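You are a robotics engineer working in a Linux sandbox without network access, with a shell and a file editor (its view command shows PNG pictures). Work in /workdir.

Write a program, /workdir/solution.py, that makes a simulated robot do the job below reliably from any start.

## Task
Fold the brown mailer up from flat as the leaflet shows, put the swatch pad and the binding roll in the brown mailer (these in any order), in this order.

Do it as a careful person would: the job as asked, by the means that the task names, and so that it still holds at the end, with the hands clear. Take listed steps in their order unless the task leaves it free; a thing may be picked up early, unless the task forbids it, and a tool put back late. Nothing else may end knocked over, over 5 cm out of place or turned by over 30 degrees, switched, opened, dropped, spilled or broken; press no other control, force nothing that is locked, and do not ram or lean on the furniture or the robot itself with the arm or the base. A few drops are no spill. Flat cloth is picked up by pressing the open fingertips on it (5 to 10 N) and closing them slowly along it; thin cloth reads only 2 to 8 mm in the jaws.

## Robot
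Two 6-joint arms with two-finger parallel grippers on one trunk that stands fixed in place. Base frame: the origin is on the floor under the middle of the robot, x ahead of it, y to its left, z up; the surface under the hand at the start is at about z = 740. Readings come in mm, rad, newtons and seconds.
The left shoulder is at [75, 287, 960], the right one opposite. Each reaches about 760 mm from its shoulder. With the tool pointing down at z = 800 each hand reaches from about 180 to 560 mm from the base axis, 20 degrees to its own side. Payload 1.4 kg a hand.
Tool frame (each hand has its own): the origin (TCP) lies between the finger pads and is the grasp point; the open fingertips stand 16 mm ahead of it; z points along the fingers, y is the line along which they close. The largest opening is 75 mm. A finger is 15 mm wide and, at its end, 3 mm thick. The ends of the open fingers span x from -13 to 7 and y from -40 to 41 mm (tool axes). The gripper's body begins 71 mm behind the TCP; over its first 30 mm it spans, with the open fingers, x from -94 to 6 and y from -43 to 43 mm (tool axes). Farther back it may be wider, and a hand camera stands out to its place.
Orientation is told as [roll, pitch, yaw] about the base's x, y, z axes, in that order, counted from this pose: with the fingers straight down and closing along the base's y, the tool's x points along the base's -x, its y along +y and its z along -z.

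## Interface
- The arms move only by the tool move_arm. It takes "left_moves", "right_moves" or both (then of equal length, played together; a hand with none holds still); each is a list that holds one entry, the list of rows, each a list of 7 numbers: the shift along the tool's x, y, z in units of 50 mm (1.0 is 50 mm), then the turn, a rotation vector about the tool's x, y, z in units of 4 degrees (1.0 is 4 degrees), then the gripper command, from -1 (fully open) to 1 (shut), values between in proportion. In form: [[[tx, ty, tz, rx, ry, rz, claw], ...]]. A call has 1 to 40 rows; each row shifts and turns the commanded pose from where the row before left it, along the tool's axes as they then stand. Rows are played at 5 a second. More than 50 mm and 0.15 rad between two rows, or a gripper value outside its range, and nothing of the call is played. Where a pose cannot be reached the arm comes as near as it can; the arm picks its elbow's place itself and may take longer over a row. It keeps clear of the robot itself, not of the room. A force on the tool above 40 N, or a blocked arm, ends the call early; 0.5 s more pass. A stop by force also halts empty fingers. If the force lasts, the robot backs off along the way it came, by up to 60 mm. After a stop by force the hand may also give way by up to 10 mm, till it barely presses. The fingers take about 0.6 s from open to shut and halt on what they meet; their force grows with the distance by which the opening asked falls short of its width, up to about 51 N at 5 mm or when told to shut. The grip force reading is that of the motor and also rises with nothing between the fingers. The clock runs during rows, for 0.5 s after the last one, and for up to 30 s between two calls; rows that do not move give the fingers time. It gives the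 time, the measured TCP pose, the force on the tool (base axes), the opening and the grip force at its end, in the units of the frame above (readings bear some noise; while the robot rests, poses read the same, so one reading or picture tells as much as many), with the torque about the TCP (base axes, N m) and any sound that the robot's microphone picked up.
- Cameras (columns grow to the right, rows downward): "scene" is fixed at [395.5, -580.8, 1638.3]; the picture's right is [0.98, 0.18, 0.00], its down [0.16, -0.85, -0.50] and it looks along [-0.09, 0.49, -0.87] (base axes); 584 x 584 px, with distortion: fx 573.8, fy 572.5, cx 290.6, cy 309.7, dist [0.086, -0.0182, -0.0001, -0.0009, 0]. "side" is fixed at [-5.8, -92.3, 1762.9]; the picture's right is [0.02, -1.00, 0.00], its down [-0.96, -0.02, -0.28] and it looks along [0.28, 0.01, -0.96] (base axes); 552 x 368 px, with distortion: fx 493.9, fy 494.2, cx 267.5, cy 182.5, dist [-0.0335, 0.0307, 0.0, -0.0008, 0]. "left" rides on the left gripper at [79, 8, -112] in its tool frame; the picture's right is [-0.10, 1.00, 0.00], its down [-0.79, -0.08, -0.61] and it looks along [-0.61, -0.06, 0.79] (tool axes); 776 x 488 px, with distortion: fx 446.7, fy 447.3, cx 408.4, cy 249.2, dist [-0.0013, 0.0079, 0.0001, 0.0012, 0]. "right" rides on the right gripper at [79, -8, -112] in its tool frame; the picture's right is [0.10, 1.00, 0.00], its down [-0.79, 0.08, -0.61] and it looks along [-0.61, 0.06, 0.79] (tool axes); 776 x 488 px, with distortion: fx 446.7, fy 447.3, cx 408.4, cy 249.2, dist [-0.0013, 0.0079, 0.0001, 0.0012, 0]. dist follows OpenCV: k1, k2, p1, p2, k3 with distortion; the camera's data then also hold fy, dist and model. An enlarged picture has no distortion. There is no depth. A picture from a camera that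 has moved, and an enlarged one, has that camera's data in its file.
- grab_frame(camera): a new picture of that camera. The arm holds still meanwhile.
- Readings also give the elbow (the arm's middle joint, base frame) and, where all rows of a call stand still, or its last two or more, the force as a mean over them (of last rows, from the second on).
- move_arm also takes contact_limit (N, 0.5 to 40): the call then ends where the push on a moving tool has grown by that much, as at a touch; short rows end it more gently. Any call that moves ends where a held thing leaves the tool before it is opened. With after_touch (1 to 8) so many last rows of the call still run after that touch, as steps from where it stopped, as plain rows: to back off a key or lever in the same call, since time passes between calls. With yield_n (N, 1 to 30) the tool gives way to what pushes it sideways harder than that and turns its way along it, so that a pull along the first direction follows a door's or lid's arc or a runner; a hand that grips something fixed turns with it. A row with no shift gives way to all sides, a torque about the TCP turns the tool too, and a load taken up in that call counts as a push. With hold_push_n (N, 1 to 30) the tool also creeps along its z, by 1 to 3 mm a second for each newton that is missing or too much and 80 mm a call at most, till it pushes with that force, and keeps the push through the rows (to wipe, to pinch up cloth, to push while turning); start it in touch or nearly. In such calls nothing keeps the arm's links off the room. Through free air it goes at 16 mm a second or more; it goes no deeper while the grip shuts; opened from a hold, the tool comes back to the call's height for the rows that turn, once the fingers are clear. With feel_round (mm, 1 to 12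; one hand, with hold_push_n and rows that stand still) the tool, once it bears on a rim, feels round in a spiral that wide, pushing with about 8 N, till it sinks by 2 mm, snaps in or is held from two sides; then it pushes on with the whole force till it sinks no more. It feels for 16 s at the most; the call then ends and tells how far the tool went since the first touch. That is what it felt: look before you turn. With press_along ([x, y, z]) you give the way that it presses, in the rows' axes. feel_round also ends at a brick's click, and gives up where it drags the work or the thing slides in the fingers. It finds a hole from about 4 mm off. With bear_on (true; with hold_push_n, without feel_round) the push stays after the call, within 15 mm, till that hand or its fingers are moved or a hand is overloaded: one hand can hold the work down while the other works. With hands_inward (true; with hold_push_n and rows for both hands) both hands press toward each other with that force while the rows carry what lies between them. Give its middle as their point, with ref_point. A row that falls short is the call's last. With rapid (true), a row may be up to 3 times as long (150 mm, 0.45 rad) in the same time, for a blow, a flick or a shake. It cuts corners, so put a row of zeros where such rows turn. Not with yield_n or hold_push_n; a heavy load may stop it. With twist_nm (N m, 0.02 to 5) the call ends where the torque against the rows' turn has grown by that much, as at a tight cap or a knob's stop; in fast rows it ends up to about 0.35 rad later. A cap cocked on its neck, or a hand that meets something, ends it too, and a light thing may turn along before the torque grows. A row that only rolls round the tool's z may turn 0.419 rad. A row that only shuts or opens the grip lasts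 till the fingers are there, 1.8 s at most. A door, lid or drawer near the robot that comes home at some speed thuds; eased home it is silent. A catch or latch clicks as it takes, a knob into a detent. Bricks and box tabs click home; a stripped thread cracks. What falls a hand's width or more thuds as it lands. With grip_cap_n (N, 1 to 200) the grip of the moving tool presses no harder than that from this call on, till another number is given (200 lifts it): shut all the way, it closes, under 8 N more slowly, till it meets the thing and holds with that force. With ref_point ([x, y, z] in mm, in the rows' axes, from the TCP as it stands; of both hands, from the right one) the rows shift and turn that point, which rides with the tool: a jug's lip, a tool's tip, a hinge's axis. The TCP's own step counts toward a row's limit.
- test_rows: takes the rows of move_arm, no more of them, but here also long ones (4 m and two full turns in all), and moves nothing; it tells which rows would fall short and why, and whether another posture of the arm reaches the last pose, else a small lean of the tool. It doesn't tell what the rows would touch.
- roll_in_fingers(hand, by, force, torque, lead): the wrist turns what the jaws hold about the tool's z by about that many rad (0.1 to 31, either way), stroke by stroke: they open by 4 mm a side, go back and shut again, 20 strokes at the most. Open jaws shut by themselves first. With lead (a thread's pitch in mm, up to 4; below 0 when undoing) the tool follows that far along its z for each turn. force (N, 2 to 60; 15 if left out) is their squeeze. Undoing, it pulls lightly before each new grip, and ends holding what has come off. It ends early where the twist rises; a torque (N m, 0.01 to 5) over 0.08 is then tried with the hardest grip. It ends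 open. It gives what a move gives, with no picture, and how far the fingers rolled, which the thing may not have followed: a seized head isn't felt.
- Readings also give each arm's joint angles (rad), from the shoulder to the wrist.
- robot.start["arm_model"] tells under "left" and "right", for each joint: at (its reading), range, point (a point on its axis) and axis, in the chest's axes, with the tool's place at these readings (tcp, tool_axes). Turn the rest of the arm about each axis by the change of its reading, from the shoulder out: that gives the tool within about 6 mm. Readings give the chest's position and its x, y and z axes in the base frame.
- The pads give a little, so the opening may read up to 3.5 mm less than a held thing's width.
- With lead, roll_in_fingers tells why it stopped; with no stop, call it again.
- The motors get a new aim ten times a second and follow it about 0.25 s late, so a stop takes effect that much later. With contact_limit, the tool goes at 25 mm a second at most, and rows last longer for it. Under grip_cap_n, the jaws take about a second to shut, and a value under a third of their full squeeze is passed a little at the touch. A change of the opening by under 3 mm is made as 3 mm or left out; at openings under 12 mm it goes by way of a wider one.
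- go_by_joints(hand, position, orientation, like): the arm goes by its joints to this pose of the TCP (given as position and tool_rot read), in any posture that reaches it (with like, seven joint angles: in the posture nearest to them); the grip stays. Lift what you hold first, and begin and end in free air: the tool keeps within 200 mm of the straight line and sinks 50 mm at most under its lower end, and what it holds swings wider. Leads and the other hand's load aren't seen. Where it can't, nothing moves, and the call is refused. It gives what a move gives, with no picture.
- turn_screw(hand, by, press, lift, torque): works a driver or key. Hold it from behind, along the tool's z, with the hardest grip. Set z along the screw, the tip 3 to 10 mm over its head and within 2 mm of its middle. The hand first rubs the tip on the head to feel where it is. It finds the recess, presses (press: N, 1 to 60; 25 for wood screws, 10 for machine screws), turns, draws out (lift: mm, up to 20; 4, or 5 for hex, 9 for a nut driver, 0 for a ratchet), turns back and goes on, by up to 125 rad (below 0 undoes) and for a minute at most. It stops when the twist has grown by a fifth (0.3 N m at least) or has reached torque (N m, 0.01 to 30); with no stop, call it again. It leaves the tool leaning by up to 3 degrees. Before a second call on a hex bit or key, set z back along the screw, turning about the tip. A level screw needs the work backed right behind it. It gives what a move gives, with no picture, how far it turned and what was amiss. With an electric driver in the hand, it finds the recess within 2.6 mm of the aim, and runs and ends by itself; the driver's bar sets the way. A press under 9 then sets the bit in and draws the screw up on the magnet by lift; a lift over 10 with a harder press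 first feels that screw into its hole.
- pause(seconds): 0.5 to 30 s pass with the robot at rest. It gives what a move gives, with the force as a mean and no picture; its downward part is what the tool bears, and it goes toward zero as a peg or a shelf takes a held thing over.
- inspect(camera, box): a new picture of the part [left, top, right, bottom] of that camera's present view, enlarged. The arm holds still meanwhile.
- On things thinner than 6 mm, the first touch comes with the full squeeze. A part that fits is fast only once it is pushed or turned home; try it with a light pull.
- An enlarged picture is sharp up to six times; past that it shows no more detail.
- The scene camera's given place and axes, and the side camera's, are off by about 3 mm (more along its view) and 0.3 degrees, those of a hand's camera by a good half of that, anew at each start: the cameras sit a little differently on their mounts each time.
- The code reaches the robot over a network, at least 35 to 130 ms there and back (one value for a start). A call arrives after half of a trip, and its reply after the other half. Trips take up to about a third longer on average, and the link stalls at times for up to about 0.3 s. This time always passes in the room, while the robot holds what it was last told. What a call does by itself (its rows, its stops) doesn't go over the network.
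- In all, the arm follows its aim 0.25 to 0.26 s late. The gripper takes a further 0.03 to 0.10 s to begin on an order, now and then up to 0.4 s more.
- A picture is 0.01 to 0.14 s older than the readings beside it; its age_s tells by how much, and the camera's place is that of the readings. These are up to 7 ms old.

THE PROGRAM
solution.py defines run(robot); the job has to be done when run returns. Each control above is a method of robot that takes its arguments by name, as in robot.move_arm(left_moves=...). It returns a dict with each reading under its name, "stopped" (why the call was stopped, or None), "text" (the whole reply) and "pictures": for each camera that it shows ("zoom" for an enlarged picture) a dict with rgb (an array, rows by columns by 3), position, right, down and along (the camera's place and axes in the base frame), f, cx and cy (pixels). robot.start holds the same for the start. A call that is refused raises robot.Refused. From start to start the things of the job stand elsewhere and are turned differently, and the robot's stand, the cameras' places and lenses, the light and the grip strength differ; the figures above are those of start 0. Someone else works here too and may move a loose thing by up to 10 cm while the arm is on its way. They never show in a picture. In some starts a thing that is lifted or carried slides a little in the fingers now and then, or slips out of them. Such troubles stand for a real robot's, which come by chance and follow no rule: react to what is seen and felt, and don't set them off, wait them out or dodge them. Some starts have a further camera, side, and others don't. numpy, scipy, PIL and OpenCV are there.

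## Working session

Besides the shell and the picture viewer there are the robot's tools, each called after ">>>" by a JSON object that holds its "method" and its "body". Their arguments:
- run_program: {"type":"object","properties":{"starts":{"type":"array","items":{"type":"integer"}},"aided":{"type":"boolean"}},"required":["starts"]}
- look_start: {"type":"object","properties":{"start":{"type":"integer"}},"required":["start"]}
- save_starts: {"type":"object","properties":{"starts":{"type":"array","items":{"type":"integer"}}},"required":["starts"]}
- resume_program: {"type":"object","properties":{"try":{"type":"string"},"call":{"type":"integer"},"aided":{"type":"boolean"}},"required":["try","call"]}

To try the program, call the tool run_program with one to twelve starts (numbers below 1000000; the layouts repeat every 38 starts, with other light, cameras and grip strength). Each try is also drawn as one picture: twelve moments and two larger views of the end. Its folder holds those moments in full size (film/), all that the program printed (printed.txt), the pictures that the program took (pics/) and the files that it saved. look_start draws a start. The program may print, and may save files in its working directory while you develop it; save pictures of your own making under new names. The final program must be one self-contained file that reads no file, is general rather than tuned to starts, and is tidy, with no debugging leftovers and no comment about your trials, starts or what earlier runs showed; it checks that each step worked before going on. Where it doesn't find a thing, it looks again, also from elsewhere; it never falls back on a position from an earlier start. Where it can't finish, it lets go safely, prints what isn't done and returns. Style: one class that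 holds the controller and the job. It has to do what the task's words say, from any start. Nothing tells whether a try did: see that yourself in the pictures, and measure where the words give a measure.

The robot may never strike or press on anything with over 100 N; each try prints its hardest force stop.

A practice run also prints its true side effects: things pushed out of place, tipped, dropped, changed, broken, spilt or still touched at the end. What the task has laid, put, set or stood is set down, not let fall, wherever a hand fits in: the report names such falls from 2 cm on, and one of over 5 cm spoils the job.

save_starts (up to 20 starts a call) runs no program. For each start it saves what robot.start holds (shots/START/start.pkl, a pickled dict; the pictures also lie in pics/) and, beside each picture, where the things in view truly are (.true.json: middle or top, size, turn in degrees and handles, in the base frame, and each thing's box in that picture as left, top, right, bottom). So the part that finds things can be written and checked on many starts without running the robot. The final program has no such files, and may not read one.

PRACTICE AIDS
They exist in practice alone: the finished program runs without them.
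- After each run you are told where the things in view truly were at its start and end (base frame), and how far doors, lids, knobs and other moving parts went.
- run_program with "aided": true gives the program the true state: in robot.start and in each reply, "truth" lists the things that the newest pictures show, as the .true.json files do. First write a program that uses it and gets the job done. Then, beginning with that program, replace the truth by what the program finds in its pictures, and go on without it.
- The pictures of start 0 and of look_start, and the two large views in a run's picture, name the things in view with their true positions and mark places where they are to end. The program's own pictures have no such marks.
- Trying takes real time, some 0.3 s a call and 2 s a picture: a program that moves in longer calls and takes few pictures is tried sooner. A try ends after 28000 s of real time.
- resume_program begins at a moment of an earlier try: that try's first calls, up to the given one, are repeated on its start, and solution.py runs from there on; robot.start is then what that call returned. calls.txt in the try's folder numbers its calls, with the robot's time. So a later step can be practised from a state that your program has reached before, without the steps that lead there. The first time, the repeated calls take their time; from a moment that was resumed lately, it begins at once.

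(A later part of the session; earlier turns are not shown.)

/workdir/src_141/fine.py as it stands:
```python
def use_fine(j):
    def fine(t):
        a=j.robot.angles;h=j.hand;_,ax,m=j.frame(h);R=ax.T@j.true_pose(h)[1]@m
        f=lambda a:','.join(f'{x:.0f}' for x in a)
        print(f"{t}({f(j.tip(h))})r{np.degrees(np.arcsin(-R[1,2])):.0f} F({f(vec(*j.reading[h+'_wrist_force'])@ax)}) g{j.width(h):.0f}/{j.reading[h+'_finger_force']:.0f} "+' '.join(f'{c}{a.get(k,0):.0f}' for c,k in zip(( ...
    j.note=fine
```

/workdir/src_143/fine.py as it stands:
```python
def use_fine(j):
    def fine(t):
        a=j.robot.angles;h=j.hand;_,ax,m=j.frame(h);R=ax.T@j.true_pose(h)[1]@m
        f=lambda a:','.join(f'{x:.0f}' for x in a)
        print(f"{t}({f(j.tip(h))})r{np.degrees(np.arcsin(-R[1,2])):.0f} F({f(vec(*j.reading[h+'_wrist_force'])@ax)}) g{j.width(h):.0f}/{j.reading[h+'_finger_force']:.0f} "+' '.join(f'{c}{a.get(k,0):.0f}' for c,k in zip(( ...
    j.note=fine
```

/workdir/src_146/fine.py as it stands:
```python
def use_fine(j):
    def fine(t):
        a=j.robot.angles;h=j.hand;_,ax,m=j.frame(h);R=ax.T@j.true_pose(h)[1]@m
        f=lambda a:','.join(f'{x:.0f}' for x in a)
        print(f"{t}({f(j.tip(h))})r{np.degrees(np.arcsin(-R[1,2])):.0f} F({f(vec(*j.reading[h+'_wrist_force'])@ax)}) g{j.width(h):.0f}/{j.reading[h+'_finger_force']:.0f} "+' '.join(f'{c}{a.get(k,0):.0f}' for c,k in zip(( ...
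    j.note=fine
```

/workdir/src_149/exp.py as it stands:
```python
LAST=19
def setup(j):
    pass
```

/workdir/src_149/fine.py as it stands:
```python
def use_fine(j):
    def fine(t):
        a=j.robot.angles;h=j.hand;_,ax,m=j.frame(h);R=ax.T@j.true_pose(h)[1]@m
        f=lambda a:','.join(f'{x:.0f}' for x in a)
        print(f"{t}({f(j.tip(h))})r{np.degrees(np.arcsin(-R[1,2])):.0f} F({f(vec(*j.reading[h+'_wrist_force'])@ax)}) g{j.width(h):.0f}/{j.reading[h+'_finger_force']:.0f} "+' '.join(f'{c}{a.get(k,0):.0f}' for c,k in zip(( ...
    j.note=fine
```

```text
truly, parts that move: brown mailer left inner wall turns from 90 (shut) to 0 (open) degrees: 0 at the start, 0 to 79.5 on the way, 44.8 at the end; brown mailer left wall top turns from 90 (shut) to 0 (open) degrees: 0 at the start, 0 to 31.9 on the way, 15.4 at the end; brown mailer left front ear turns from 90 (shut) to 0 (open) degrees: -0 at the start, -27.9 to 162.2 on the way, 96 at the end; brown mailer left outer wall turns from 90 (shut) to 0 (open) degrees: 0 at the start, -0.1 to 117.9 on the way, 64.9 at the end; brown mailer left back ear turns from 90 (shut) to 0 (open) degrees: 0 at the start, -53.9 to 157.2 on the way, 93.8 at the end; brown mailer front wall turns from 90 (shut) to 0 (open) degrees: 0 at the start, 0 to 146.5 on the way, 74 at the end; brown mailer right front ear turns from 90 (shut) to 0 (open) degrees: -0 at the start, -27.9 to 152.1 on the way, 83.9 at the end; brown mailer right wall top turns from 90 (shut) to 0 (open) degrees: 0 at the start, -0.1 to 0 on the way, 0 at the end
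Stopped: a move ended early (stopped in row 3 (left hand): the force on the tool passed its limit at 40 N (the readings are from after the stop); the commanded pose is now the measured one). Not done: locking the left side; making room for the right side; checking the right back ear; checking the right front ear; raising the right side; locking the right side; bringing the box into reach; packing the binding roll; packing the swatch pad; checking the contents.

start 232: the program ran to its end; ended at 1443 s after 818 calls; force stops 0; side effects: none; picture: runs/150_start232/film.png
truly, at the start (base frame, mm): brown mailer middle [436.0, 159.0, 741.0], turned -85.0 degrees; swatch pad middle [369.0, -126.0, 752.0], turned 169.0 degrees; brown mailer inside top [440.0, 160.0, 743.0], turned -85.0 degrees; binding roll middle [261.0, -79.0, 756.0], turned 38.0 degrees; brown mailer left front ear middle [333.0, 279.0, 741.0], turned to -0.0 degrees (shut 90.0, open 0.0); brown mailer front wall middle [344.0, 151.0, 741.0], turned to 0.0 degrees (shut 90.0, open 0.0); brown mailer left outer wall middle [424.0, 291.0, 741.0], turned to 0.0 degrees (shut 90.0, open 0.0); brown mailer left wall top middle [421.0, 324.0, 741.0], turned to 0.0 degrees (shut 90.0, open 0.0); brown mailer left inner wall middle [417.0, 355.0, 741.0], turned to 0.0 degrees (shut 90.0, open 0.0); brown mailer right front ear middle [357.0, 23.0, 741.0], turned to -0.0 degrees (shut 90.0, open 0.0); brown mailer left back ear middle [515.0, 296.0, 741.0], turned to 0.0 degrees (shut 90.0, open 0.0); brown mailer back wall middle [529.0, 168.0, 741.0], turned to -0.0 degrees (shut 90.0, open 0.0); brown mailer right outer wall middle [449.0, 27.0, 741.0], turned to 0.0 degrees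 (shut 90.0, open 0.0); brown mailer right inner wall middle [455.0, -36.0, 741.0], turned to 0.0 degrees (shut 90.0, open 0.0); brown mailer right wall top middle [452.0, -5.0, 741.0], turned to 0.0 degrees (shut 90.0, open 0.0); brown mailer right back ear middle [540.0, 40.0, 741.0], turned to 0.0 degrees (shut 90.0, open 0.0)
truly, at the end (base frame, mm): brown mailer middle [443.0, 129.0, 741.0], turned -78.0 degrees; swatch pad middle [449.0, 95.0, 755.0], turned -167.0 degrees; brown mailer inside top [447.0, 130.0, 743.0], turned -78.0 degrees; binding roll middle [433.0, 170.0, 759.0], turned 5.0 degrees; brown mailer right wall top middle [464.0, 31.0, 800.0], turned to 89.6 degrees (shut 90.0, open 0.0); brown mailer right lid wing middle [533.0, 33.0, 864.0], turned to -9.7 degrees (shut 90.0, open 0.0); brown mailer right front ear middle [429.0, 24.0, 770.0], turned to 89.6 degrees (shut 90.0, open 0.0); brown mailer right outer wall middle [464.0, 28.0, 771.0], turned to 89.5 degrees (shut 90.0, open 0.0); brown mailer right inner wall middle [463.0, 35.0, 771.0], turned to 89.6 degrees (shut 90.0, open 0.0); brown mailer right back ear middle [499.0, 39.0, 769.0], turned to 89.6 degrees (shut 90.0, open 0.0); brown mailer lid middle [507.0, 143.0, 862.0], turned to 0.0 degrees (shut 90.0, open 0.0); brown mailer tuck flap middle [507.0, 143.0, 950.0], turned to -0.0 degrees (shut 90.0, open 0.0); brown mailer front wall middle [380.0, 116.0, 770.0], turned to 89.5 degrees (shut 90.0, open 0.0); brown mailer left lid wing middle [482.0, 253.0, 864.0], turned to 5.2 degrees (shut 90.0, open 0.0); brown mailer back wall middle [506.0, 142.0, 771.0], turned to 89.6 degrees (shut 90.0, open 0.0); brown mailer left wall top middle [423.0, 227.0, 800.0], turned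 to 83.6 degrees (shut 90.0, open 0.0)
truly, parts that move: brown mailer left front ear turns from 90 (shut) to 0 (open) degrees: -0 at the start, -20.7 to 161.2 on the way, 89.6 at the end; brown mailer front wall turns from 90 (shut) to 0 (open) degrees: 0 at the start, 0 to 143.7 on the way, 89.5 at the end; brown mailer left outer wall turns from 90 (shut) to 0 (open) degrees: 0 at the start, -0.1 to 94 on the way, 89.5 at the end; brown mailer left wall top turns from 90 (shut) to 0 (open) degrees: 0 at the start, -4.8 to 84.4 on the way, 83.6 at the end; brown mailer left inner wall turns from 90 (shut) to 0 (open) degrees: 0 at the start, -15.3 to 112.6 on the way, 95.7 at the end; brown mailer right front ear turns from 90 (shut) to 0 (open) degrees: -0 at the start, -20.7 to 155.4 on the way, 89.6 at the end; brown mailer left back ear turns from 90 (shut) to 0 (open) degrees: 0 at the start, -70.6 to 152.9 on the way, 89.6 at the end; brown mailer back wall turns from 90 (shut) to 0 (open) degrees: -0 at the start, -0.7 to 158.4 on the way, 89.6 at the end

start 234: the program ran to its end; ended at 1277 s after 759 calls; force stops 1, the hardest at 43 N; side effects: none; picture: runs/150_start234/film.png
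truly, at the start (base frame, mm): brown mailer middle [307.0, 126.0, 741.0], turned -84.0 degrees; swatch pad middle [514.0, -92.0, 752.0], turned 66.0 degrees; brown mailer inside top [310.0, 126.0, 743.0], turned -84.0 degrees; binding roll middle [327.0, -150.0, 756.0], turned 13.0 degrees; brown mailer back wall middle [399.0, 136.0, 741.0], turned to -0.0 degrees (shut 90.0, open 0.0); brown mailer front wall middle [214.0, 116.0, 741.0], turned to 0.0 degrees (shut 90.0, open 0.0); tray middle [389.0, -335.0, 767.0], turned -90.0 degrees; brown mailer right outer wall middle [321.0, -6.0, 741.0], turned to 0.0 degrees (shut 90.0, open 0.0); brown mailer left outer wall middle [292.0, 258.0, 741.0], turned to 0.0 degrees (shut 90.0, open 0.0); green tag middle [555.0, -520.0, 780.0], turned -90.0 degrees; brown mailer right back ear middle [412.0, 8.0, 741.0], turned to 0.0 degrees (shut 90.0, open 0.0); brown mailer right front ear middle [229.0, -12.0, 741.0], turned to -0.0 degrees (shut 90.0, open 0.0); cloth middle [380.0, -679.0, 741.0], its own corners [[245.0, -492.0, 741.0], [246.0, -852.0, 742.0], [506.0, -861.0, 741.0], [506.0, -501.0, 741.0]], 100% lying open; brown mailer right wall top middle [324.0, -38.0, 741.0], turned to 0.0 degrees (shut 90.0, open 0.0); brown mailer left back ear middle [384.0, 264.0, 741.0], turned to 0.0 degrees (shut 90.0, open 0.0); brown mailer left front ear middle [201.0, 244.0, 741.0], turned to -0.0 degrees (shut 90.0, open 0.0)
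truly, at the end (base frame, mm): brown mailer middle [422.0, 127.0, 741.0], turned -81.0 degrees; swatch pad middle [426.0, 96.0, 755.0], turned -171.0 degrees; brown mailer inside top [426.0, 128.0, 743.0], turned -81.0 degrees; binding roll middle [416.0, 173.0, 759.0], turned 94.0 degrees; brown mailer right lid wing middle [504.0, 25.0, 864.0], turned to 0.0 degrees (shut 90.0, open 0.0); brown mailer right wall top middle [438.0, 28.0, 799.0], turned to 92.8 degrees (shut 90.0, open 0.0); brown mailer right outer wall middle [439.0, 25.0, 771.0], turned to 89.5 degrees (shut 90.0, open 0.0); brown mailer right front ear middle [403.0, 23.0, 770.0], turned to 89.6 degrees (shut 90.0, open 0.0); brown mailer right inner wall middle [437.0, 32.0, 771.0], turned to 86.5 degrees (shut 90.0, open 0.0); brown mailer right back ear middle [473.0, 34.0, 770.0], turned to 89.6 degrees (shut 90.0, open 0.0); brown mailer tuck flap middle [487.0, 137.0, 950.0], turned to -0.1 degrees (shut 90.0, open 0.0); brown mailer lid middle [486.0, 137.0, 862.0], turned to 0.5 degrees (shut 90.0, open 0.0); brown mailer front wall middle [359.0, 117.0, 770.0], turned to 89.3 degrees (shut 90.0, open 0.0); brown mailer left lid wing middle [468.0, 249.0, 864.0], turned to 0.5 degrees (shut 90.0, open 0.0); brown mailer back wall middle [486.0, 137.0, 771.0], turned to 89.3 degrees (shut 90.0, open 0.0); brown mailer left wall top middle [406.0, 226.0, 799.0], turned to 92.5 degrees (shut 90.0, open 0.0)
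truly, parts that move: brown mailer back wall turns from 90 (shut) to 0 (open) degrees: -0 at the start, -0.1 to 153.8 on the way, 89.3 at the end; brown mailer front wall turns from 90 (shut) to 0 (open) degrees: 0 at the start, 0 to 148.2 on the way, 89.3 at the end; brown mailer right outer wall turns from 90 (shut) to 0 (open) degrees: 0 at the start, 0 to 90.7 on the way, 89.5 at the end; brown mailer left outer wall turns from 90 (shut) to 0 (open) degrees: 0 at the start, 0 to 91.2 on the way, 89.5 at the end; brown mailer right back ear turns from 90 (shut) to 0 (open) degrees: 0 at the start, -55.5 to 151.8 on the way, 89.6 at the end; brown mailer right front ear turns from 90 (shut) to 0 (open) degrees: -0 at the start, -34 to 151.2 on the way, 89.6 at the end; brown mailer right wall top turns from 90 (shut) to 0 (open) degrees: 0 at the start, 0 to 99.2 on the way, 92.8 at the end; brown mailer left back ear turns from 90 (shut) to 0 (open) degrees: 0 at the start, -55.5 to 155.7 on the way, 89.6 at the end

start 235: the program ran to its end; ended at 1337 s after 833 calls; force stops 1, the hardest at 40 N; side effects: none; picture: runs/150_start235/film.png
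truly, at the start (base frame, mm): brown mailer middle [434.0, 243.0, 741.0], turned -45.0 degrees; swatch pad middle [412.0, -35.0, 752.0], turned -41.0 degrees; brown mailer inside top [437.0, 245.0, 743.0], turned -45.0 degrees; binding roll middle [292.0, -22.0, 756.0], turned -62.0 degrees; brown mailer left wall top middle [317.0, 359.0, 741.0], turned to 0.0 degrees (shut 90.0, open 0.0); brown mailer left outer wall middle [340.0, 336.0, 741.0], turned to 0.0 degrees (shut 90.0, open 0.0); brown mailer left front ear middle [278.0, 268.0, 741.0], turned to -0.0 degrees (shut 90.0, open 0.0); brown mailer left inner wall middle [295.0, 381.0, 741.0], turned to 0.0 degrees (shut 90.0, open 0.0); brown mailer left back ear middle [408.0, 398.0, 741.0], turned to 0.0 degrees (shut 90.0, open 0.0); brown mailer front wall middle [369.0, 177.0, 741.0], turned to 0.0 degrees (shut 90.0, open 0.0); tray middle [389.0, -235.0, 767.0], turned -90.0 degrees; brown mailer back wall middle [500.0, 309.0, 741.0], turned to -0.0 degrees (shut 90.0, open 0.0); cloth middle [380.0, -579.0, 741.0], its own corners [[245.0, -392.0, 741.0], [246.0, -752.0, 742.0], [506.0, -761.0, 741.0], [505.0, -401.0, 741.0]], 100% lying open; green tag middle [555.0, -420.0, 780.0], turned -90.0 degrees; brown mailer left lid wing middle [485.0, 455.0, 741.0], turned to 0.0 degrees (shut 90.0, open 0.0); brown mailer lid middle [564.0, 374.0, 741.0], turned to 0.0 degrees (shut 90.0, open 0.0)
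truly, at the end (base frame, mm): brown mailer middle [447.0, 154.0, 741.0], turned -71.0 degrees; swatch pad middle [457.0, 123.0, 755.0], turned 18.0 degrees; brown mailer inside top [450.0, 155.0, 743.0], turned -71.0 degrees; binding roll middle [428.0, 192.0, 759.0], turned -76.0 degrees; brown mailer right wall top middle [479.0, 59.0, 800.0], turned to 80.9 degrees (shut 90.0, open 0.0); brown mailer right lid wing middle [545.0, 68.0, 864.0], turned to 0.0 degrees (shut 90.0, open 0.0); brown mailer right front ear middle [445.0, 47.0, 770.0], turned to 89.6 degrees (shut 90.0, open 0.0); brown mailer right outer wall middle [480.0, 56.0, 771.0], turned to 89.6 degrees (shut 90.0, open 0.0); brown mailer right inner wall middle [478.0, 63.0, 772.0], turned to 98.3 degrees (shut 90.0, open 0.0); brown mailer right back ear middle [513.0, 71.0, 769.0], turned to 89.6 degrees (shut 90.0, open 0.0); brown mailer lid middle [508.0, 175.0, 862.0], turned to -0.1 degrees (shut 90.0, open 0.0); brown mailer front wall middle [386.0, 133.0, 770.0], turned to 89.3 degrees (shut 90.0, open 0.0); brown mailer tuck flap middle [508.0, 175.0, 950.0], turned to -0.0 degrees (shut 90.0, open 0.0); tray middle [389.0, -235.0, 767.0], turned -90.0 degrees; leaflet middle [699.0, -125.0, 873.0], turned -89.0 degrees; brown mailer left lid wing middle [470.0, 282.0, 864.0], turned to 3.6 degrees (shut 90.0, open 0.0)
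truly, parts that move: brown mailer left wall top turns from 90 (shut) to 0 (open) degrees: 0 at the start, 0 to 98.7 on the way, 90.9 at the end; brown mailer left outer wall turns from 90 (shut) to 0 (open) degrees: 0 at the start, -0.1 to 91.1 on the way, 89.5 at the end; brown mailer left front ear turns from 90 (shut) to 0 (open) degrees: -0 at the start, -26.4 to 156 on the way, 89.6 at the end; brown mailer left inner wall turns from 90 (shut) to 0 (open) degrees: 0 at the start, -0.1 to 110.8 on the way, 88.4 at the end; brown mailer left back ear turns from 90 (shut) to 0 (open) degrees: 0 at the start, -49.6 to 157.1 on the way, 89.6 at the end; brown mailer front wall turns from 90 (shut) to 0 (open) degrees: 0 at the start, 0 to 145.7 on the way, 89.3 at the end; brown mailer back wall turns from 90 (shut) to 0 (open) degrees: -0 at the start, -0.1 to 152.1 on the way, 89.7 at the end; brown mailer left lid wing turns from 90 (shut) to 0 (open) degrees: 0 at the start, 0 to 14.7 on the way, 3.6 at the end

start 237: the program ran to its end; ended at 1226 s after 736 calls; force stops 1, the hardest at 40 N; side effects: none; picture: runs/150_start237/film.png
truly, at the start (base frame, mm): brown mailer middle [453.0, 128.0, 741.0], turned -55.0 degrees; swatch pad middle [482.0, -185.0, 752.0], turned -57.0 degrees; brown mailer inside top [456.0, 130.0, 743.0], turned -55.0 degrees; binding roll middle [350.0, -105.0, 756.0], turned 140.0 degrees; brown mailer left outer wall middle [377.0, 237.0, 741.0], turned to 0.0 degrees (shut 90.0, open 0.0); brown mailer left wall top middle [359.0, 263.0, 741.0], turned to 0.0 degrees (shut 90.0, open 0.0); brown mailer left front ear middle [304.0, 181.0, 741.0], turned to -0.0 degrees (shut 90.0, open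 0.0); brown mailer left inner wall middle [341.0, 289.0, 741.0], turned to 0.0 degrees (shut 90.0, open 0.0); brown mailer left back ear middle [455.0, 285.0, 741.0], turned to 0.0 degrees (shut 90.0, open 0.0); tray middle [389.0, -385.0, 767.0], turned -90.0 degrees; brown mailer front wall middle [376.0, 75.0, 741.0], turned to 0.0 degrees (shut 90.0, open 0.0); brown mailer back wall middle [529.0, 180.0, 741.0], turned to -0.0 degrees (shut 90.0, open 0.0); brown mailer left lid wing middle [542.0, 327.0, 741.0], turned to 0.0 degrees (shut 90.0, open 0.0); brown mailer lid middle [605.0, 232.0, 741.0], turned to -0.0 degrees (shut 90.0, open 0.0); brown mailer right outer wall middle [528.0, 18.0, 741.0], turned to 0.0 degrees (shut 90.0, open 0.0); brown mailer right front ear middle [450.0, -30.0, 741.0], turned to -0.0 degrees (shut 90.0, open 0.0)
truly, at the end (base frame, mm): brown mailer middle [459.0, 113.0, 741.0], turned -79.0 degrees; swatch pad middle [466.0, 80.0, 755.0], turned 9.0 degrees; brown mailer inside top [463.0, 114.0, 743.0], turned -79.0 degrees; binding roll middle [442.0, 153.0, 759.0], turned -146.0 degrees; brown mailer right wall top middle [478.0, 15.0, 800.0], turned to 89.5 degrees (shut 90.0, open 0.0); brown mailer right lid wing middle [545.0, 15.0, 864.0], turned to -0.7 degrees (shut 90.0, open 0.0); brown mailer right front ear middle [443.0, 8.0, 770.0], turned to 89.6 degrees (shut 90.0, open 0.0); brown mailer right outer wall middle [479.0, 12.0, 771.0], turned to 89.5 degrees (shut 90.0, open 0.0); brown mailer right inner wall middle [478.0, 19.0, 771.0], turned to 89.8 degrees (shut 90.0, open 0.0); brown mailer right back ear middle [513.0, 22.0, 770.0], turned to 89.6 degrees (shut 90.0, open 0.0); brown mailer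 lid middle [523.0, 126.0, 862.0], turned to 0.1 degrees (shut 90.0, open 0.0); brown mailer front wall middle [396.0, 101.0, 770.0], turned to 89.4 degrees (shut 90.0, open 0.0); brown mailer tuck flap middle [524.0, 126.0, 950.0], turned to -0.6 degrees (shut 90.0, open 0.0); brown mailer back wall middle [522.0, 126.0, 771.0], turned to 89.4 degrees (shut 90.0, open 0.0); brown mailer left lid wing middle [499.0, 237.0, 864.0], turned to 5.8 degrees (shut 90.0, open 0.0); brown mailer left wall top middle [439.0, 212.0, 800.0], turned to 80.8 degrees (shut 90.0, open 0.0)
truly, parts that move: brown mailer left outer wall turns from 90 (shut) to 0 (open) degrees: 0 at the start, 0 to 91.1 on the way, 89.6 at the end; brown mailer left wall top turns from 90 (shut) to 0 (open) degrees: 0 at the start, 0 to 98.8 on the way, 80.8 at the end; brown mailer left front ear turns from 90 (shut) to 0 (open) degrees: -0 at the start, -43.4 to 158.2 on the way, 89.6 at the end; brown mailer left inner wall turns from 90 (shut) to 0 (open) degrees: 0 at the start, -0.1 to 102.3 on the way, 98.5 at the end; brown mailer left back ear turns from 90 (shut) to 0 (open) degrees: 0 at the start, -63.2 to 157.6 on the way, 89.6 at the end; brown mailer front wall turns from 90 (shut) to 0 (open) degrees: 0 at the start, 0 to 150.5 on the way, 89.4 at the end; brown mailer back wall turns from 90 (shut) to 0 (open) degrees: -0 at the start, -0.1 to 156.1 on the way, 89.4 at the end; brown mailer left lid wing turns from 90 (shut) to 0 (open) degrees: 0 at the start, 0 to 17.8 on the way, 5.8 at the end

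start 238: the program ran to its end; ended at 1223 s after 717 calls; force stops 0; side effects: none; picture: runs/150_start238/film.png
truly, at the start (base frame, mm): brown mailer middle [393.0, 134.0, 741.0], turned -96.0 degrees; swatch pad middle [577.0, -110.0, 752.0], turned -12.0 degrees; brown mailer inside top [397.0, 133.0, 743.0], turned -96.0 degrees; binding roll middle [473.0, -136.0, 756.0], turned 145.0 degrees; brown mailer front wall middle [301.0, 144.0, 741.0], turned to 0.0 degrees (shut 90.0, open 0.0); brown mailer right front ear middle [287.0, 16.0, 741.0], turned to -0.0 degrees (shut 90.0, open 0.0); brown mailer right outer wall middle [378.0, 2.0, 741.0], turned to 0.0 degrees (shut 90.0, open 0.0); brown mailer left front ear middle [316.0, 271.0, 741.0], turned to -0.0 degrees (shut 90.0, open 0.0); brown mailer right wall top middle [375.0, -30.0, 741.0], turned to 0.0 degrees (shut 90.0, open 0.0); tray middle [489.0, -335.0, 767.0], turned -90.0 degrees; brown mailer left outer wall middle [407.0, 265.0, 741.0], turned to 0.0 degrees (shut 90.0, open 0.0); brown mailer back wall middle [485.0, 123.0, 741.0], turned to -0.0 degrees (shut 90.0, open 0.0); cloth middle [480.0, -679.0, 741.0], its own corners [[345.0, -492.0, 741.0], [346.0, -852.0, 742.0], [606.0, -861.0, 741.0], [605.0, -501.0, 741.0]], 100% lying open; brown mailer right inner wall middle [371.0, -62.0, 741.0], turned to 0.0 degrees (shut 90.0, open 0.0); brown mailer left wall top middle [411.0, 297.0, 741.0], turned to 0.0 degrees (shut 90.0, open 0.0); brown mailer right back ear middle [470.0, -4.0, 741.0], turned to 0.0 degrees (shut 90.0, open 0.0)
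truly, at the end (base frame, mm): brown mailer middle [445.0, 137.0, 741.0], turned -78.0 degrees; swatch pad middle [450.0, 105.0, 755.0], turned 10.0 degrees; brown mailer inside top [449.0, 137.0, 743.0], turned -78.0 degrees; binding roll middle [436.0, 178.0, 759.0], turned -127.0 degrees; brown mailer right lid wing middle [532.0, 39.0, 864.0], turned to 0.0 degrees (shut 90.0, open 0.0); brown mailer right wall top middle [466.0, 38.0, 799.0], turned to 92.7 degrees (shut 90.0, open 0.0); brown mailer right outer wall middle [466.0, 35.0, 771.0], turned to 89.5 degrees (shut 90.0, open 0.0); brown mailer right front ear middle [431.0, 31.0, 769.0], turned to 89.6 degrees (shut 90.0, open 0.0); brown mailer right inner wall middle [465.0, 42.0, 771.0], turned to 86.6 degrees (shut 90.0, open 0.0); brown mailer right back ear middle [501.0, 46.0, 769.0], turned to 89.6 degrees (shut 90.0, open 0.0); brown mailer lid middle [509.0, 150.0, 862.0], turned to 0.1 degrees (shut 90.0, open 0.0); brown mailer tuck flap middle [509.0, 150.0, 950.0], turned to -0.0 degrees (shut 90.0, open 0.0); brown mailer front wall middle [383.0, 124.0, 770.0], turned to 90.0 degrees (shut 90.0, open 0.0); brown mailer back wall middle [508.0, 150.0, 771.0], turned to 89.6 degrees (shut 90.0, open 0.0); brown mailer left lid wing middle [485.0, 261.0, 864.0], turned to 0.9 degrees (shut 90.0, open 0.0); brown mailer left wall top middle [425.0, 235.0, 799.0], turned to 92.6 degrees (shut 90.0, open 0.0)
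truly, parts that move: brown mailer front wall turns from 90 (shut) to 0 (open) degrees: 0 at the start, 0 to 152.6 on the way, 90 at the end; brown mailer right front ear turns from 90 (shut) to 0 (open) degrees: -0 at the start, -51.1 to 152.2 on the way, 89.6 at the end; brown mailer right outer wall turns from 90 (shut) to 0 (open) degrees: 0 at the start, 0 to 91 on the way, 89.5 at the end; brown mailer left front ear turns from 90 (shut) to 0 (open) degrees: -0 at the start, -51.1 to 155.4 on the way, 89.6 at the end; brown mailer right wall top turns from 90 (shut) to 0 (open) degrees: 0 at the start, 0 to 99.2 on the way, 92.7 at the end; brown mailer left outer wall turns from 90 (shut) to 0 (open) degrees: 0 at the start, 0 to 91.1 on the way, 89.5 at the end; brown mailer back wall turns from 90 (shut) to 0 (open) degrees: -0 at the start, -0.1 to 151.2 on the way, 89.6 at the end; brown mailer right inner wall turns from 90 (shut) to 0 (open) degrees: 0 at the start, -0.1 to 110.5 on the way, 86.6 at the end

start 240: the program ran to its end; ended at 1618 s after 1041 calls; force stops 2, the hardest at 44 N; side effects: none; picture: runs/150_start240/film.png
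truly, at the start (base frame, mm): brown mailer middle [407.0, 208.0, 741.0], turned -99.0 degrees; swatch pad middle [334.0, -90.0, 752.0], turned -18.0 degrees; brown mailer inside top [411.0, 207.0, 743.0], turned -99.0 degrees; binding roll middle [503.0, -10.0, 756.0], turned -69.0 degrees; brown mailer front wall middle [315.0, 221.0, 741.0], turned to 0.0 degrees (shut 90.0, open 0.0); brown mailer left front ear middle [335.0, 348.0, 741.0], turned to -0.0 degrees (shut 90.0, open 0.0); brown mailer left outer wall middle [426.0, 339.0, 741.0], turned to 0.0 degrees (shut 90.0, open 0.0); brown mailer right front ear middle [297.0, 94.0, 741.0], turned to -0.0 degrees (shut 90.0, open 0.0); brown mailer left wall top middle [431.0, 371.0, 741.0], turned to 0.0 degrees (shut 90.0, open 0.0); brown mailer right outer wall middle [387.0, 77.0, 741.0], turned to 0.0 degrees (shut 90.0, open 0.0); tray middle [389.0, -285.0, 767.0], turned -90.0 degrees; brown mailer back wall middle [499.0, 194.0, 741.0], turned to -0.0 degrees (shut 90.0, open 0.0); brown mailer left inner wall middle [436.0, 402.0, 741.0], turned to 0.0 degrees (shut 90.0, open 0.0); brown mailer right wall top middle [382.0, 45.0, 741.0], turned to 0.0 degrees (shut 90.0, open 0.0); brown mailer left back ear middle [516.0, 321.0, 741.0], turned to 0.0 degrees (shut 90.0, open 0.0); brown mailer right inner wall middle [377.0, 13.0, 741.0], turned to 0.0 degrees (shut 90.0, open 0.0)
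truly, at the end (base frame, mm): brown mailer middle [436.0, 136.0, 741.0], turned -83.0 degrees; swatch pad middle [440.0, 103.0, 755.0], turned 8.0 degrees; brown mailer inside top [440.0, 137.0, 743.0], turned -83.0 degrees; binding roll middle [427.0, 179.0, 759.0], turned 12.0 degrees; brown mailer right lid wing middle [517.0, 32.0, 864.0], turned to 0.0 degrees (shut 90.0, open 0.0); brown mailer right wall top middle [448.0, 37.0, 799.0], turned to 93.2 degrees (shut 90.0, open 0.0); brown mailer right outer wall middle [449.0, 33.0, 771.0], turned to 89.5 degrees (shut 90.0, open 0.0); brown mailer right front ear middle [413.0, 32.0, 770.0], turned to 89.6 degrees (shut 90.0, open 0.0); brown mailer right inner wall middle [448.0, 41.0, 771.0], turned to 86.1 degrees (shut 90.0, open 0.0); brown mailer right back ear middle [484.0, 41.0, 769.0], turned to 89.6 degrees (shut 90.0, open 0.0); brown mailer tuck flap middle [507.0, 145.0, 950.0], turned to -0.0 degrees (shut 90.0, open 0.0); brown mailer lid middle [502.0, 145.0, 862.0], turned to -2.2 degrees (shut 90.0, open 0.0); brown mailer front wall middle [372.0, 128.0, 770.0], turned to 89.4 degrees (shut 90.0, open 0.0); brown mailer left lid wing middle [488.0, 257.0, 864.0], turned to 0.5 degrees (shut 90.0, open 0.0); brown mailer left wall top middle [423.0, 236.0, 800.0], turned to 80.0 degrees (shut 90.0, open 0.0); brown mailer back wall middle [499.0, 144.0, 771.0], turned to 89.6 degrees (shut 90.0, open 0.0)
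truly, parts that move: brown mailer front wall turns from 90 (shut) to 0 (open) degrees: 0 at the start, 0 to 142.9 on the way, 89.4 at the end; brown mailer left front ear turns from 90 (shut) to 0 (open) degrees: -0 at the start, -18.6 to 151.2 on the way, 89.6 at the end; brown mailer left outer wall turns from 90 (shut) to 0 (open) degrees: 0 at the start, 0 to 91.3 on the way, 89.6 at the end; brown mailer right front ear turns from 90 (shut) to 0 (open) degrees: -0 at the start, -18.6 to 154.2 on the way, 89.6 at the end; brown mailer left wall top turns from 90 (shut) to 0 (open) degrees: 0 at the start, 0 to 98.4 on the way, 80 at the end; brown mailer right outer wall turns from 90 (shut) to 0 (open) degrees: 0 at the start, -0.1 to 90.6 on the way, 89.5 at the end; brown mailer back wall turns from 90 (shut) to 0 (open) degrees: -0 at the start, -0.2 to 153.6 on the way, 89.6 at the end; brown mailer left inner wall turns from 90 (shut) to 0 (open) degrees: 0 at the start, -0.1 to 112.1 on the way, 99.2 at the end

start 242: the program ran to its end; ended at 1461 s after 889 calls; force stops 3, the hardest at 43 N; side effects: none; picture: runs/150_start242/film.png
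truly, at the start (base frame, mm): brown mailer middle [280.0, 227.0, 741.0], turned -80.0 degrees; swatch pad middle [390.0, -61.0, 752.0], turned 25.0 degrees; brown mailer inside top [284.0, 228.0, 743.0], turned -80.0 degrees; binding roll middle [257.0, -72.0, 756.0], turned 16.0 degrees; tray middle [339.0, -335.0, 767.0], turned -90.0 degrees; brown mailer left outer wall middle [257.0, 357.0, 741.0], turned to -0.0 degrees (shut 90.0, open 0.0); brown mailer left back ear middle [348.0, 369.0, 741.0], turned to 0.0 degrees (shut 90.0, open 0.0); brown mailer left wall top middle [251.0, 389.0, 741.0], turned to 0.0 degrees (shut 90.0, open 0.0); brown mailer left inner wall middle [246.0, 421.0, 741.0], turned to 0.0 degrees (shut 90.0, open 0.0); brown mailer back wall middle [372.0, 243.0, 741.0], turned to -0.0 degrees (shut 90.0, open 0.0); brown mailer left front ear middle [167.0, 337.0, 741.0], turned to -0.0 degrees (shut 90.0, open 0.0); brown mailer left lid wing middle [444.0, 371.0, 741.0], turned to 0.0 degrees (shut 90.0, open 0.0); green tag middle [505.0, -520.0, 780.0], turned -90.0 degrees; brown mailer front wall middle [189.0, 211.0, 741.0], turned to 0.0 degrees (shut 90.0, open 0.0); brown mailer lid middle [462.0, 259.0, 741.0], turned to 0.0 degrees (shut 90.0, open 0.0); red tag middle [565.0, -520.0, 780.0], turned -90.0 degrees
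truly, at the end (base frame, mm): brown mailer middle [419.0, 131.0, 741.0], turned -81.0 degrees; swatch pad middle [424.0, 99.0, 755.0], turned 7.0 degrees; brown mailer inside top [423.0, 131.0, 743.0], turned -81.0 degrees; binding roll middle [413.0, 173.0, 759.0], turned -65.0 degrees; brown mailer right lid wing middle [501.0, 29.0, 864.0], turned to 0.5 degrees (shut 90.0, open 0.0); brown mailer right wall top middle [435.0, 32.0, 800.0], turned to 90.1 degrees (shut 90.0, open 0.0); brown mailer right outer wall middle [435.0, 28.0, 771.0], turned to 89.5 degrees (shut 90.0, open 0.0); brown mailer right front ear middle [399.0, 26.0, 770.0], turned to 89.6 degrees (shut 90.0, open 0.0); brown mailer right inner wall middle [434.0, 35.0, 771.0], turned to 89.2 degrees (shut 90.0, open 0.0); brown mailer right back ear middle [470.0, 37.0, 769.0], turned to 89.6 degrees (shut 90.0, open 0.0); brown mailer tuck flap middle [484.0, 141.0, 950.0], turned to 0.3 degrees (shut 90.0, open 0.0); brown mailer lid middle [483.0, 141.0, 862.0], turned to -0.0 degrees (shut 90.0, open 0.0); brown mailer front wall middle [356.0, 121.0, 770.0], turned to 89.3 degrees (shut 90.0, open 0.0); brown mailer left lid wing middle [464.0, 252.0, 864.0], turned to 4.7 degrees (shut 90.0, open 0.0); brown mailer left wall top middle [404.0, 230.0, 799.0], turned to 92.2 degrees (shut 90.0, open 0.0); brown mailer back wall middle [483.0, 141.0, 771.0], turned to 89.5 degrees (shut 90.0, open 0.0)
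truly, parts that move: brown mailer left outer wall turns from 90 (shut) to 0 (open) degrees: -0 at the start, -0 to 94.7 on the way, 89.5 at the end; brown mailer left back ear turns from 90 (shut) to 0 (open) degrees: 0 at the start, -47.6 to 154.2 on the way, 89.6 at the end; brown mailer left wall top turns from 90 (shut) to 0 (open) degrees: 0 at the start, 0 to 94.1 on the way, 92.2 at the end; brown mailer left inner wall turns from 90 (shut) to 0 (open) degrees: 0 at the start, 0 to 112.7 on the way, 87.1 at the end; brown mailer back wall turns from 90 (shut) to 0 (open) degrees: -0 at the start, -0.1 to 151.5 on the way, 89.5 at the end; brown mailer left front ear turns from 90 (shut) to 0 (open) degrees: -0 at the start, -66.4 to 156.2 on the way, 89.6 at the end; brown mailer left lid wing turns from 90 (shut) to 0 (open) degrees: 0 at the start, -0.3 to 14 on the way, 4.7 at the end; brown mailer front wall turns from 90 (shut) to 0 (open) degrees: 0 at the start, 0 to 157.1 on the way, 89.3 at the end
```

View /workdir/runs/150_start231/film.png

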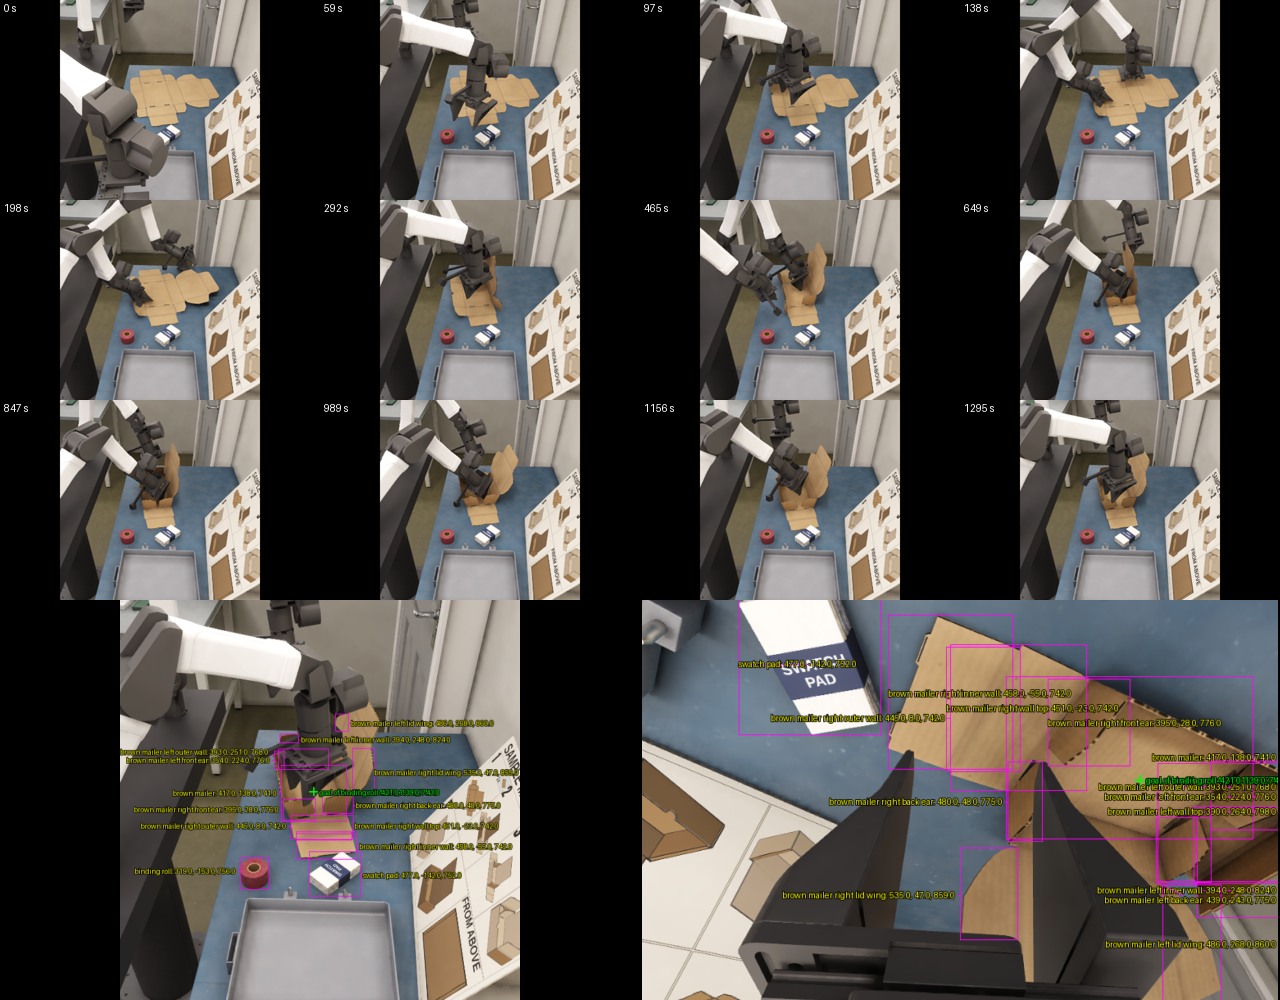

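```bash
cd /workdir; ls runs/150_start231 runs/150_start231/pics | head -20; grep -n -i "force\|stop" runs/150_start231/calls.txt | cut -c1-200 | head -20; wc -l runs/150_start231/calls.txt; sed -n 560,566p runs/150_start231/calls.txt | cut -c1-250; cat s.sh; cat b.sh
```

```text
runs/150_start231:
calls.txt
film
film.png
pics
printed.txt
solution.py

runs/150_start231/pics:
000_left.json
000_left.png
000_right.json
000_right.png
000_scene.json
000_scene.png
000_side.json
000_side.png
003_left.json
003_left.png
004_right.json
832 runs/150_start231/calls.txt
560 945.6 s move_arm
561 946.3 s move_arm
562 947.1 s move_arm
563 947.9 s move_arm
564 948.6 s move_arm
565 949.4 s move_arm
566 950.2 s move_arm
#!/bin/bash
# s.sh RUN: troubles and stages
for d in runs/$1*; do echo "## $d $(tail -c 300 $d/printed.txt | tr '\n' ' ' | cut -c1-150)"; grep -E "TROUBLE|EXC|== stage" $d/notes.txt | sed -E 's/ e\([^)]*\)//; s/\(the readings are from after the stop\); the commanded pose is now the measured one//; s/the force on the tool passed its limit//; s/a move ended early//; s/the crease of the (.*) panel does not stay folded.*/\1 not folded/; s/TROUBLE //; s/ F\([^)]*\)//' | awk '/== stage/{st=$3;t=$5;next}{print "  s" st " " substr($0,1,130)} END{print "  last stage " st " at " t}' | awk '{k=$1 $3 $4 $5 $6 $7; if(k==p){n++; if(n<3) print} else {if(n>2) print "   ... x" n; n=1; print}; p=k}'; done
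cat src/a_head.py src/a2_eye.py src/a3_room.py src/b_arm.py src/c_see.py src/d_job.py src/e_pack.py src/harness.py src/fine.py src/exp.py > solution.py
```

```bash
cd /workdir; sh b.sh; cat src/exp.py
```

```text
LAST=30
def setup(j):
    pass
```

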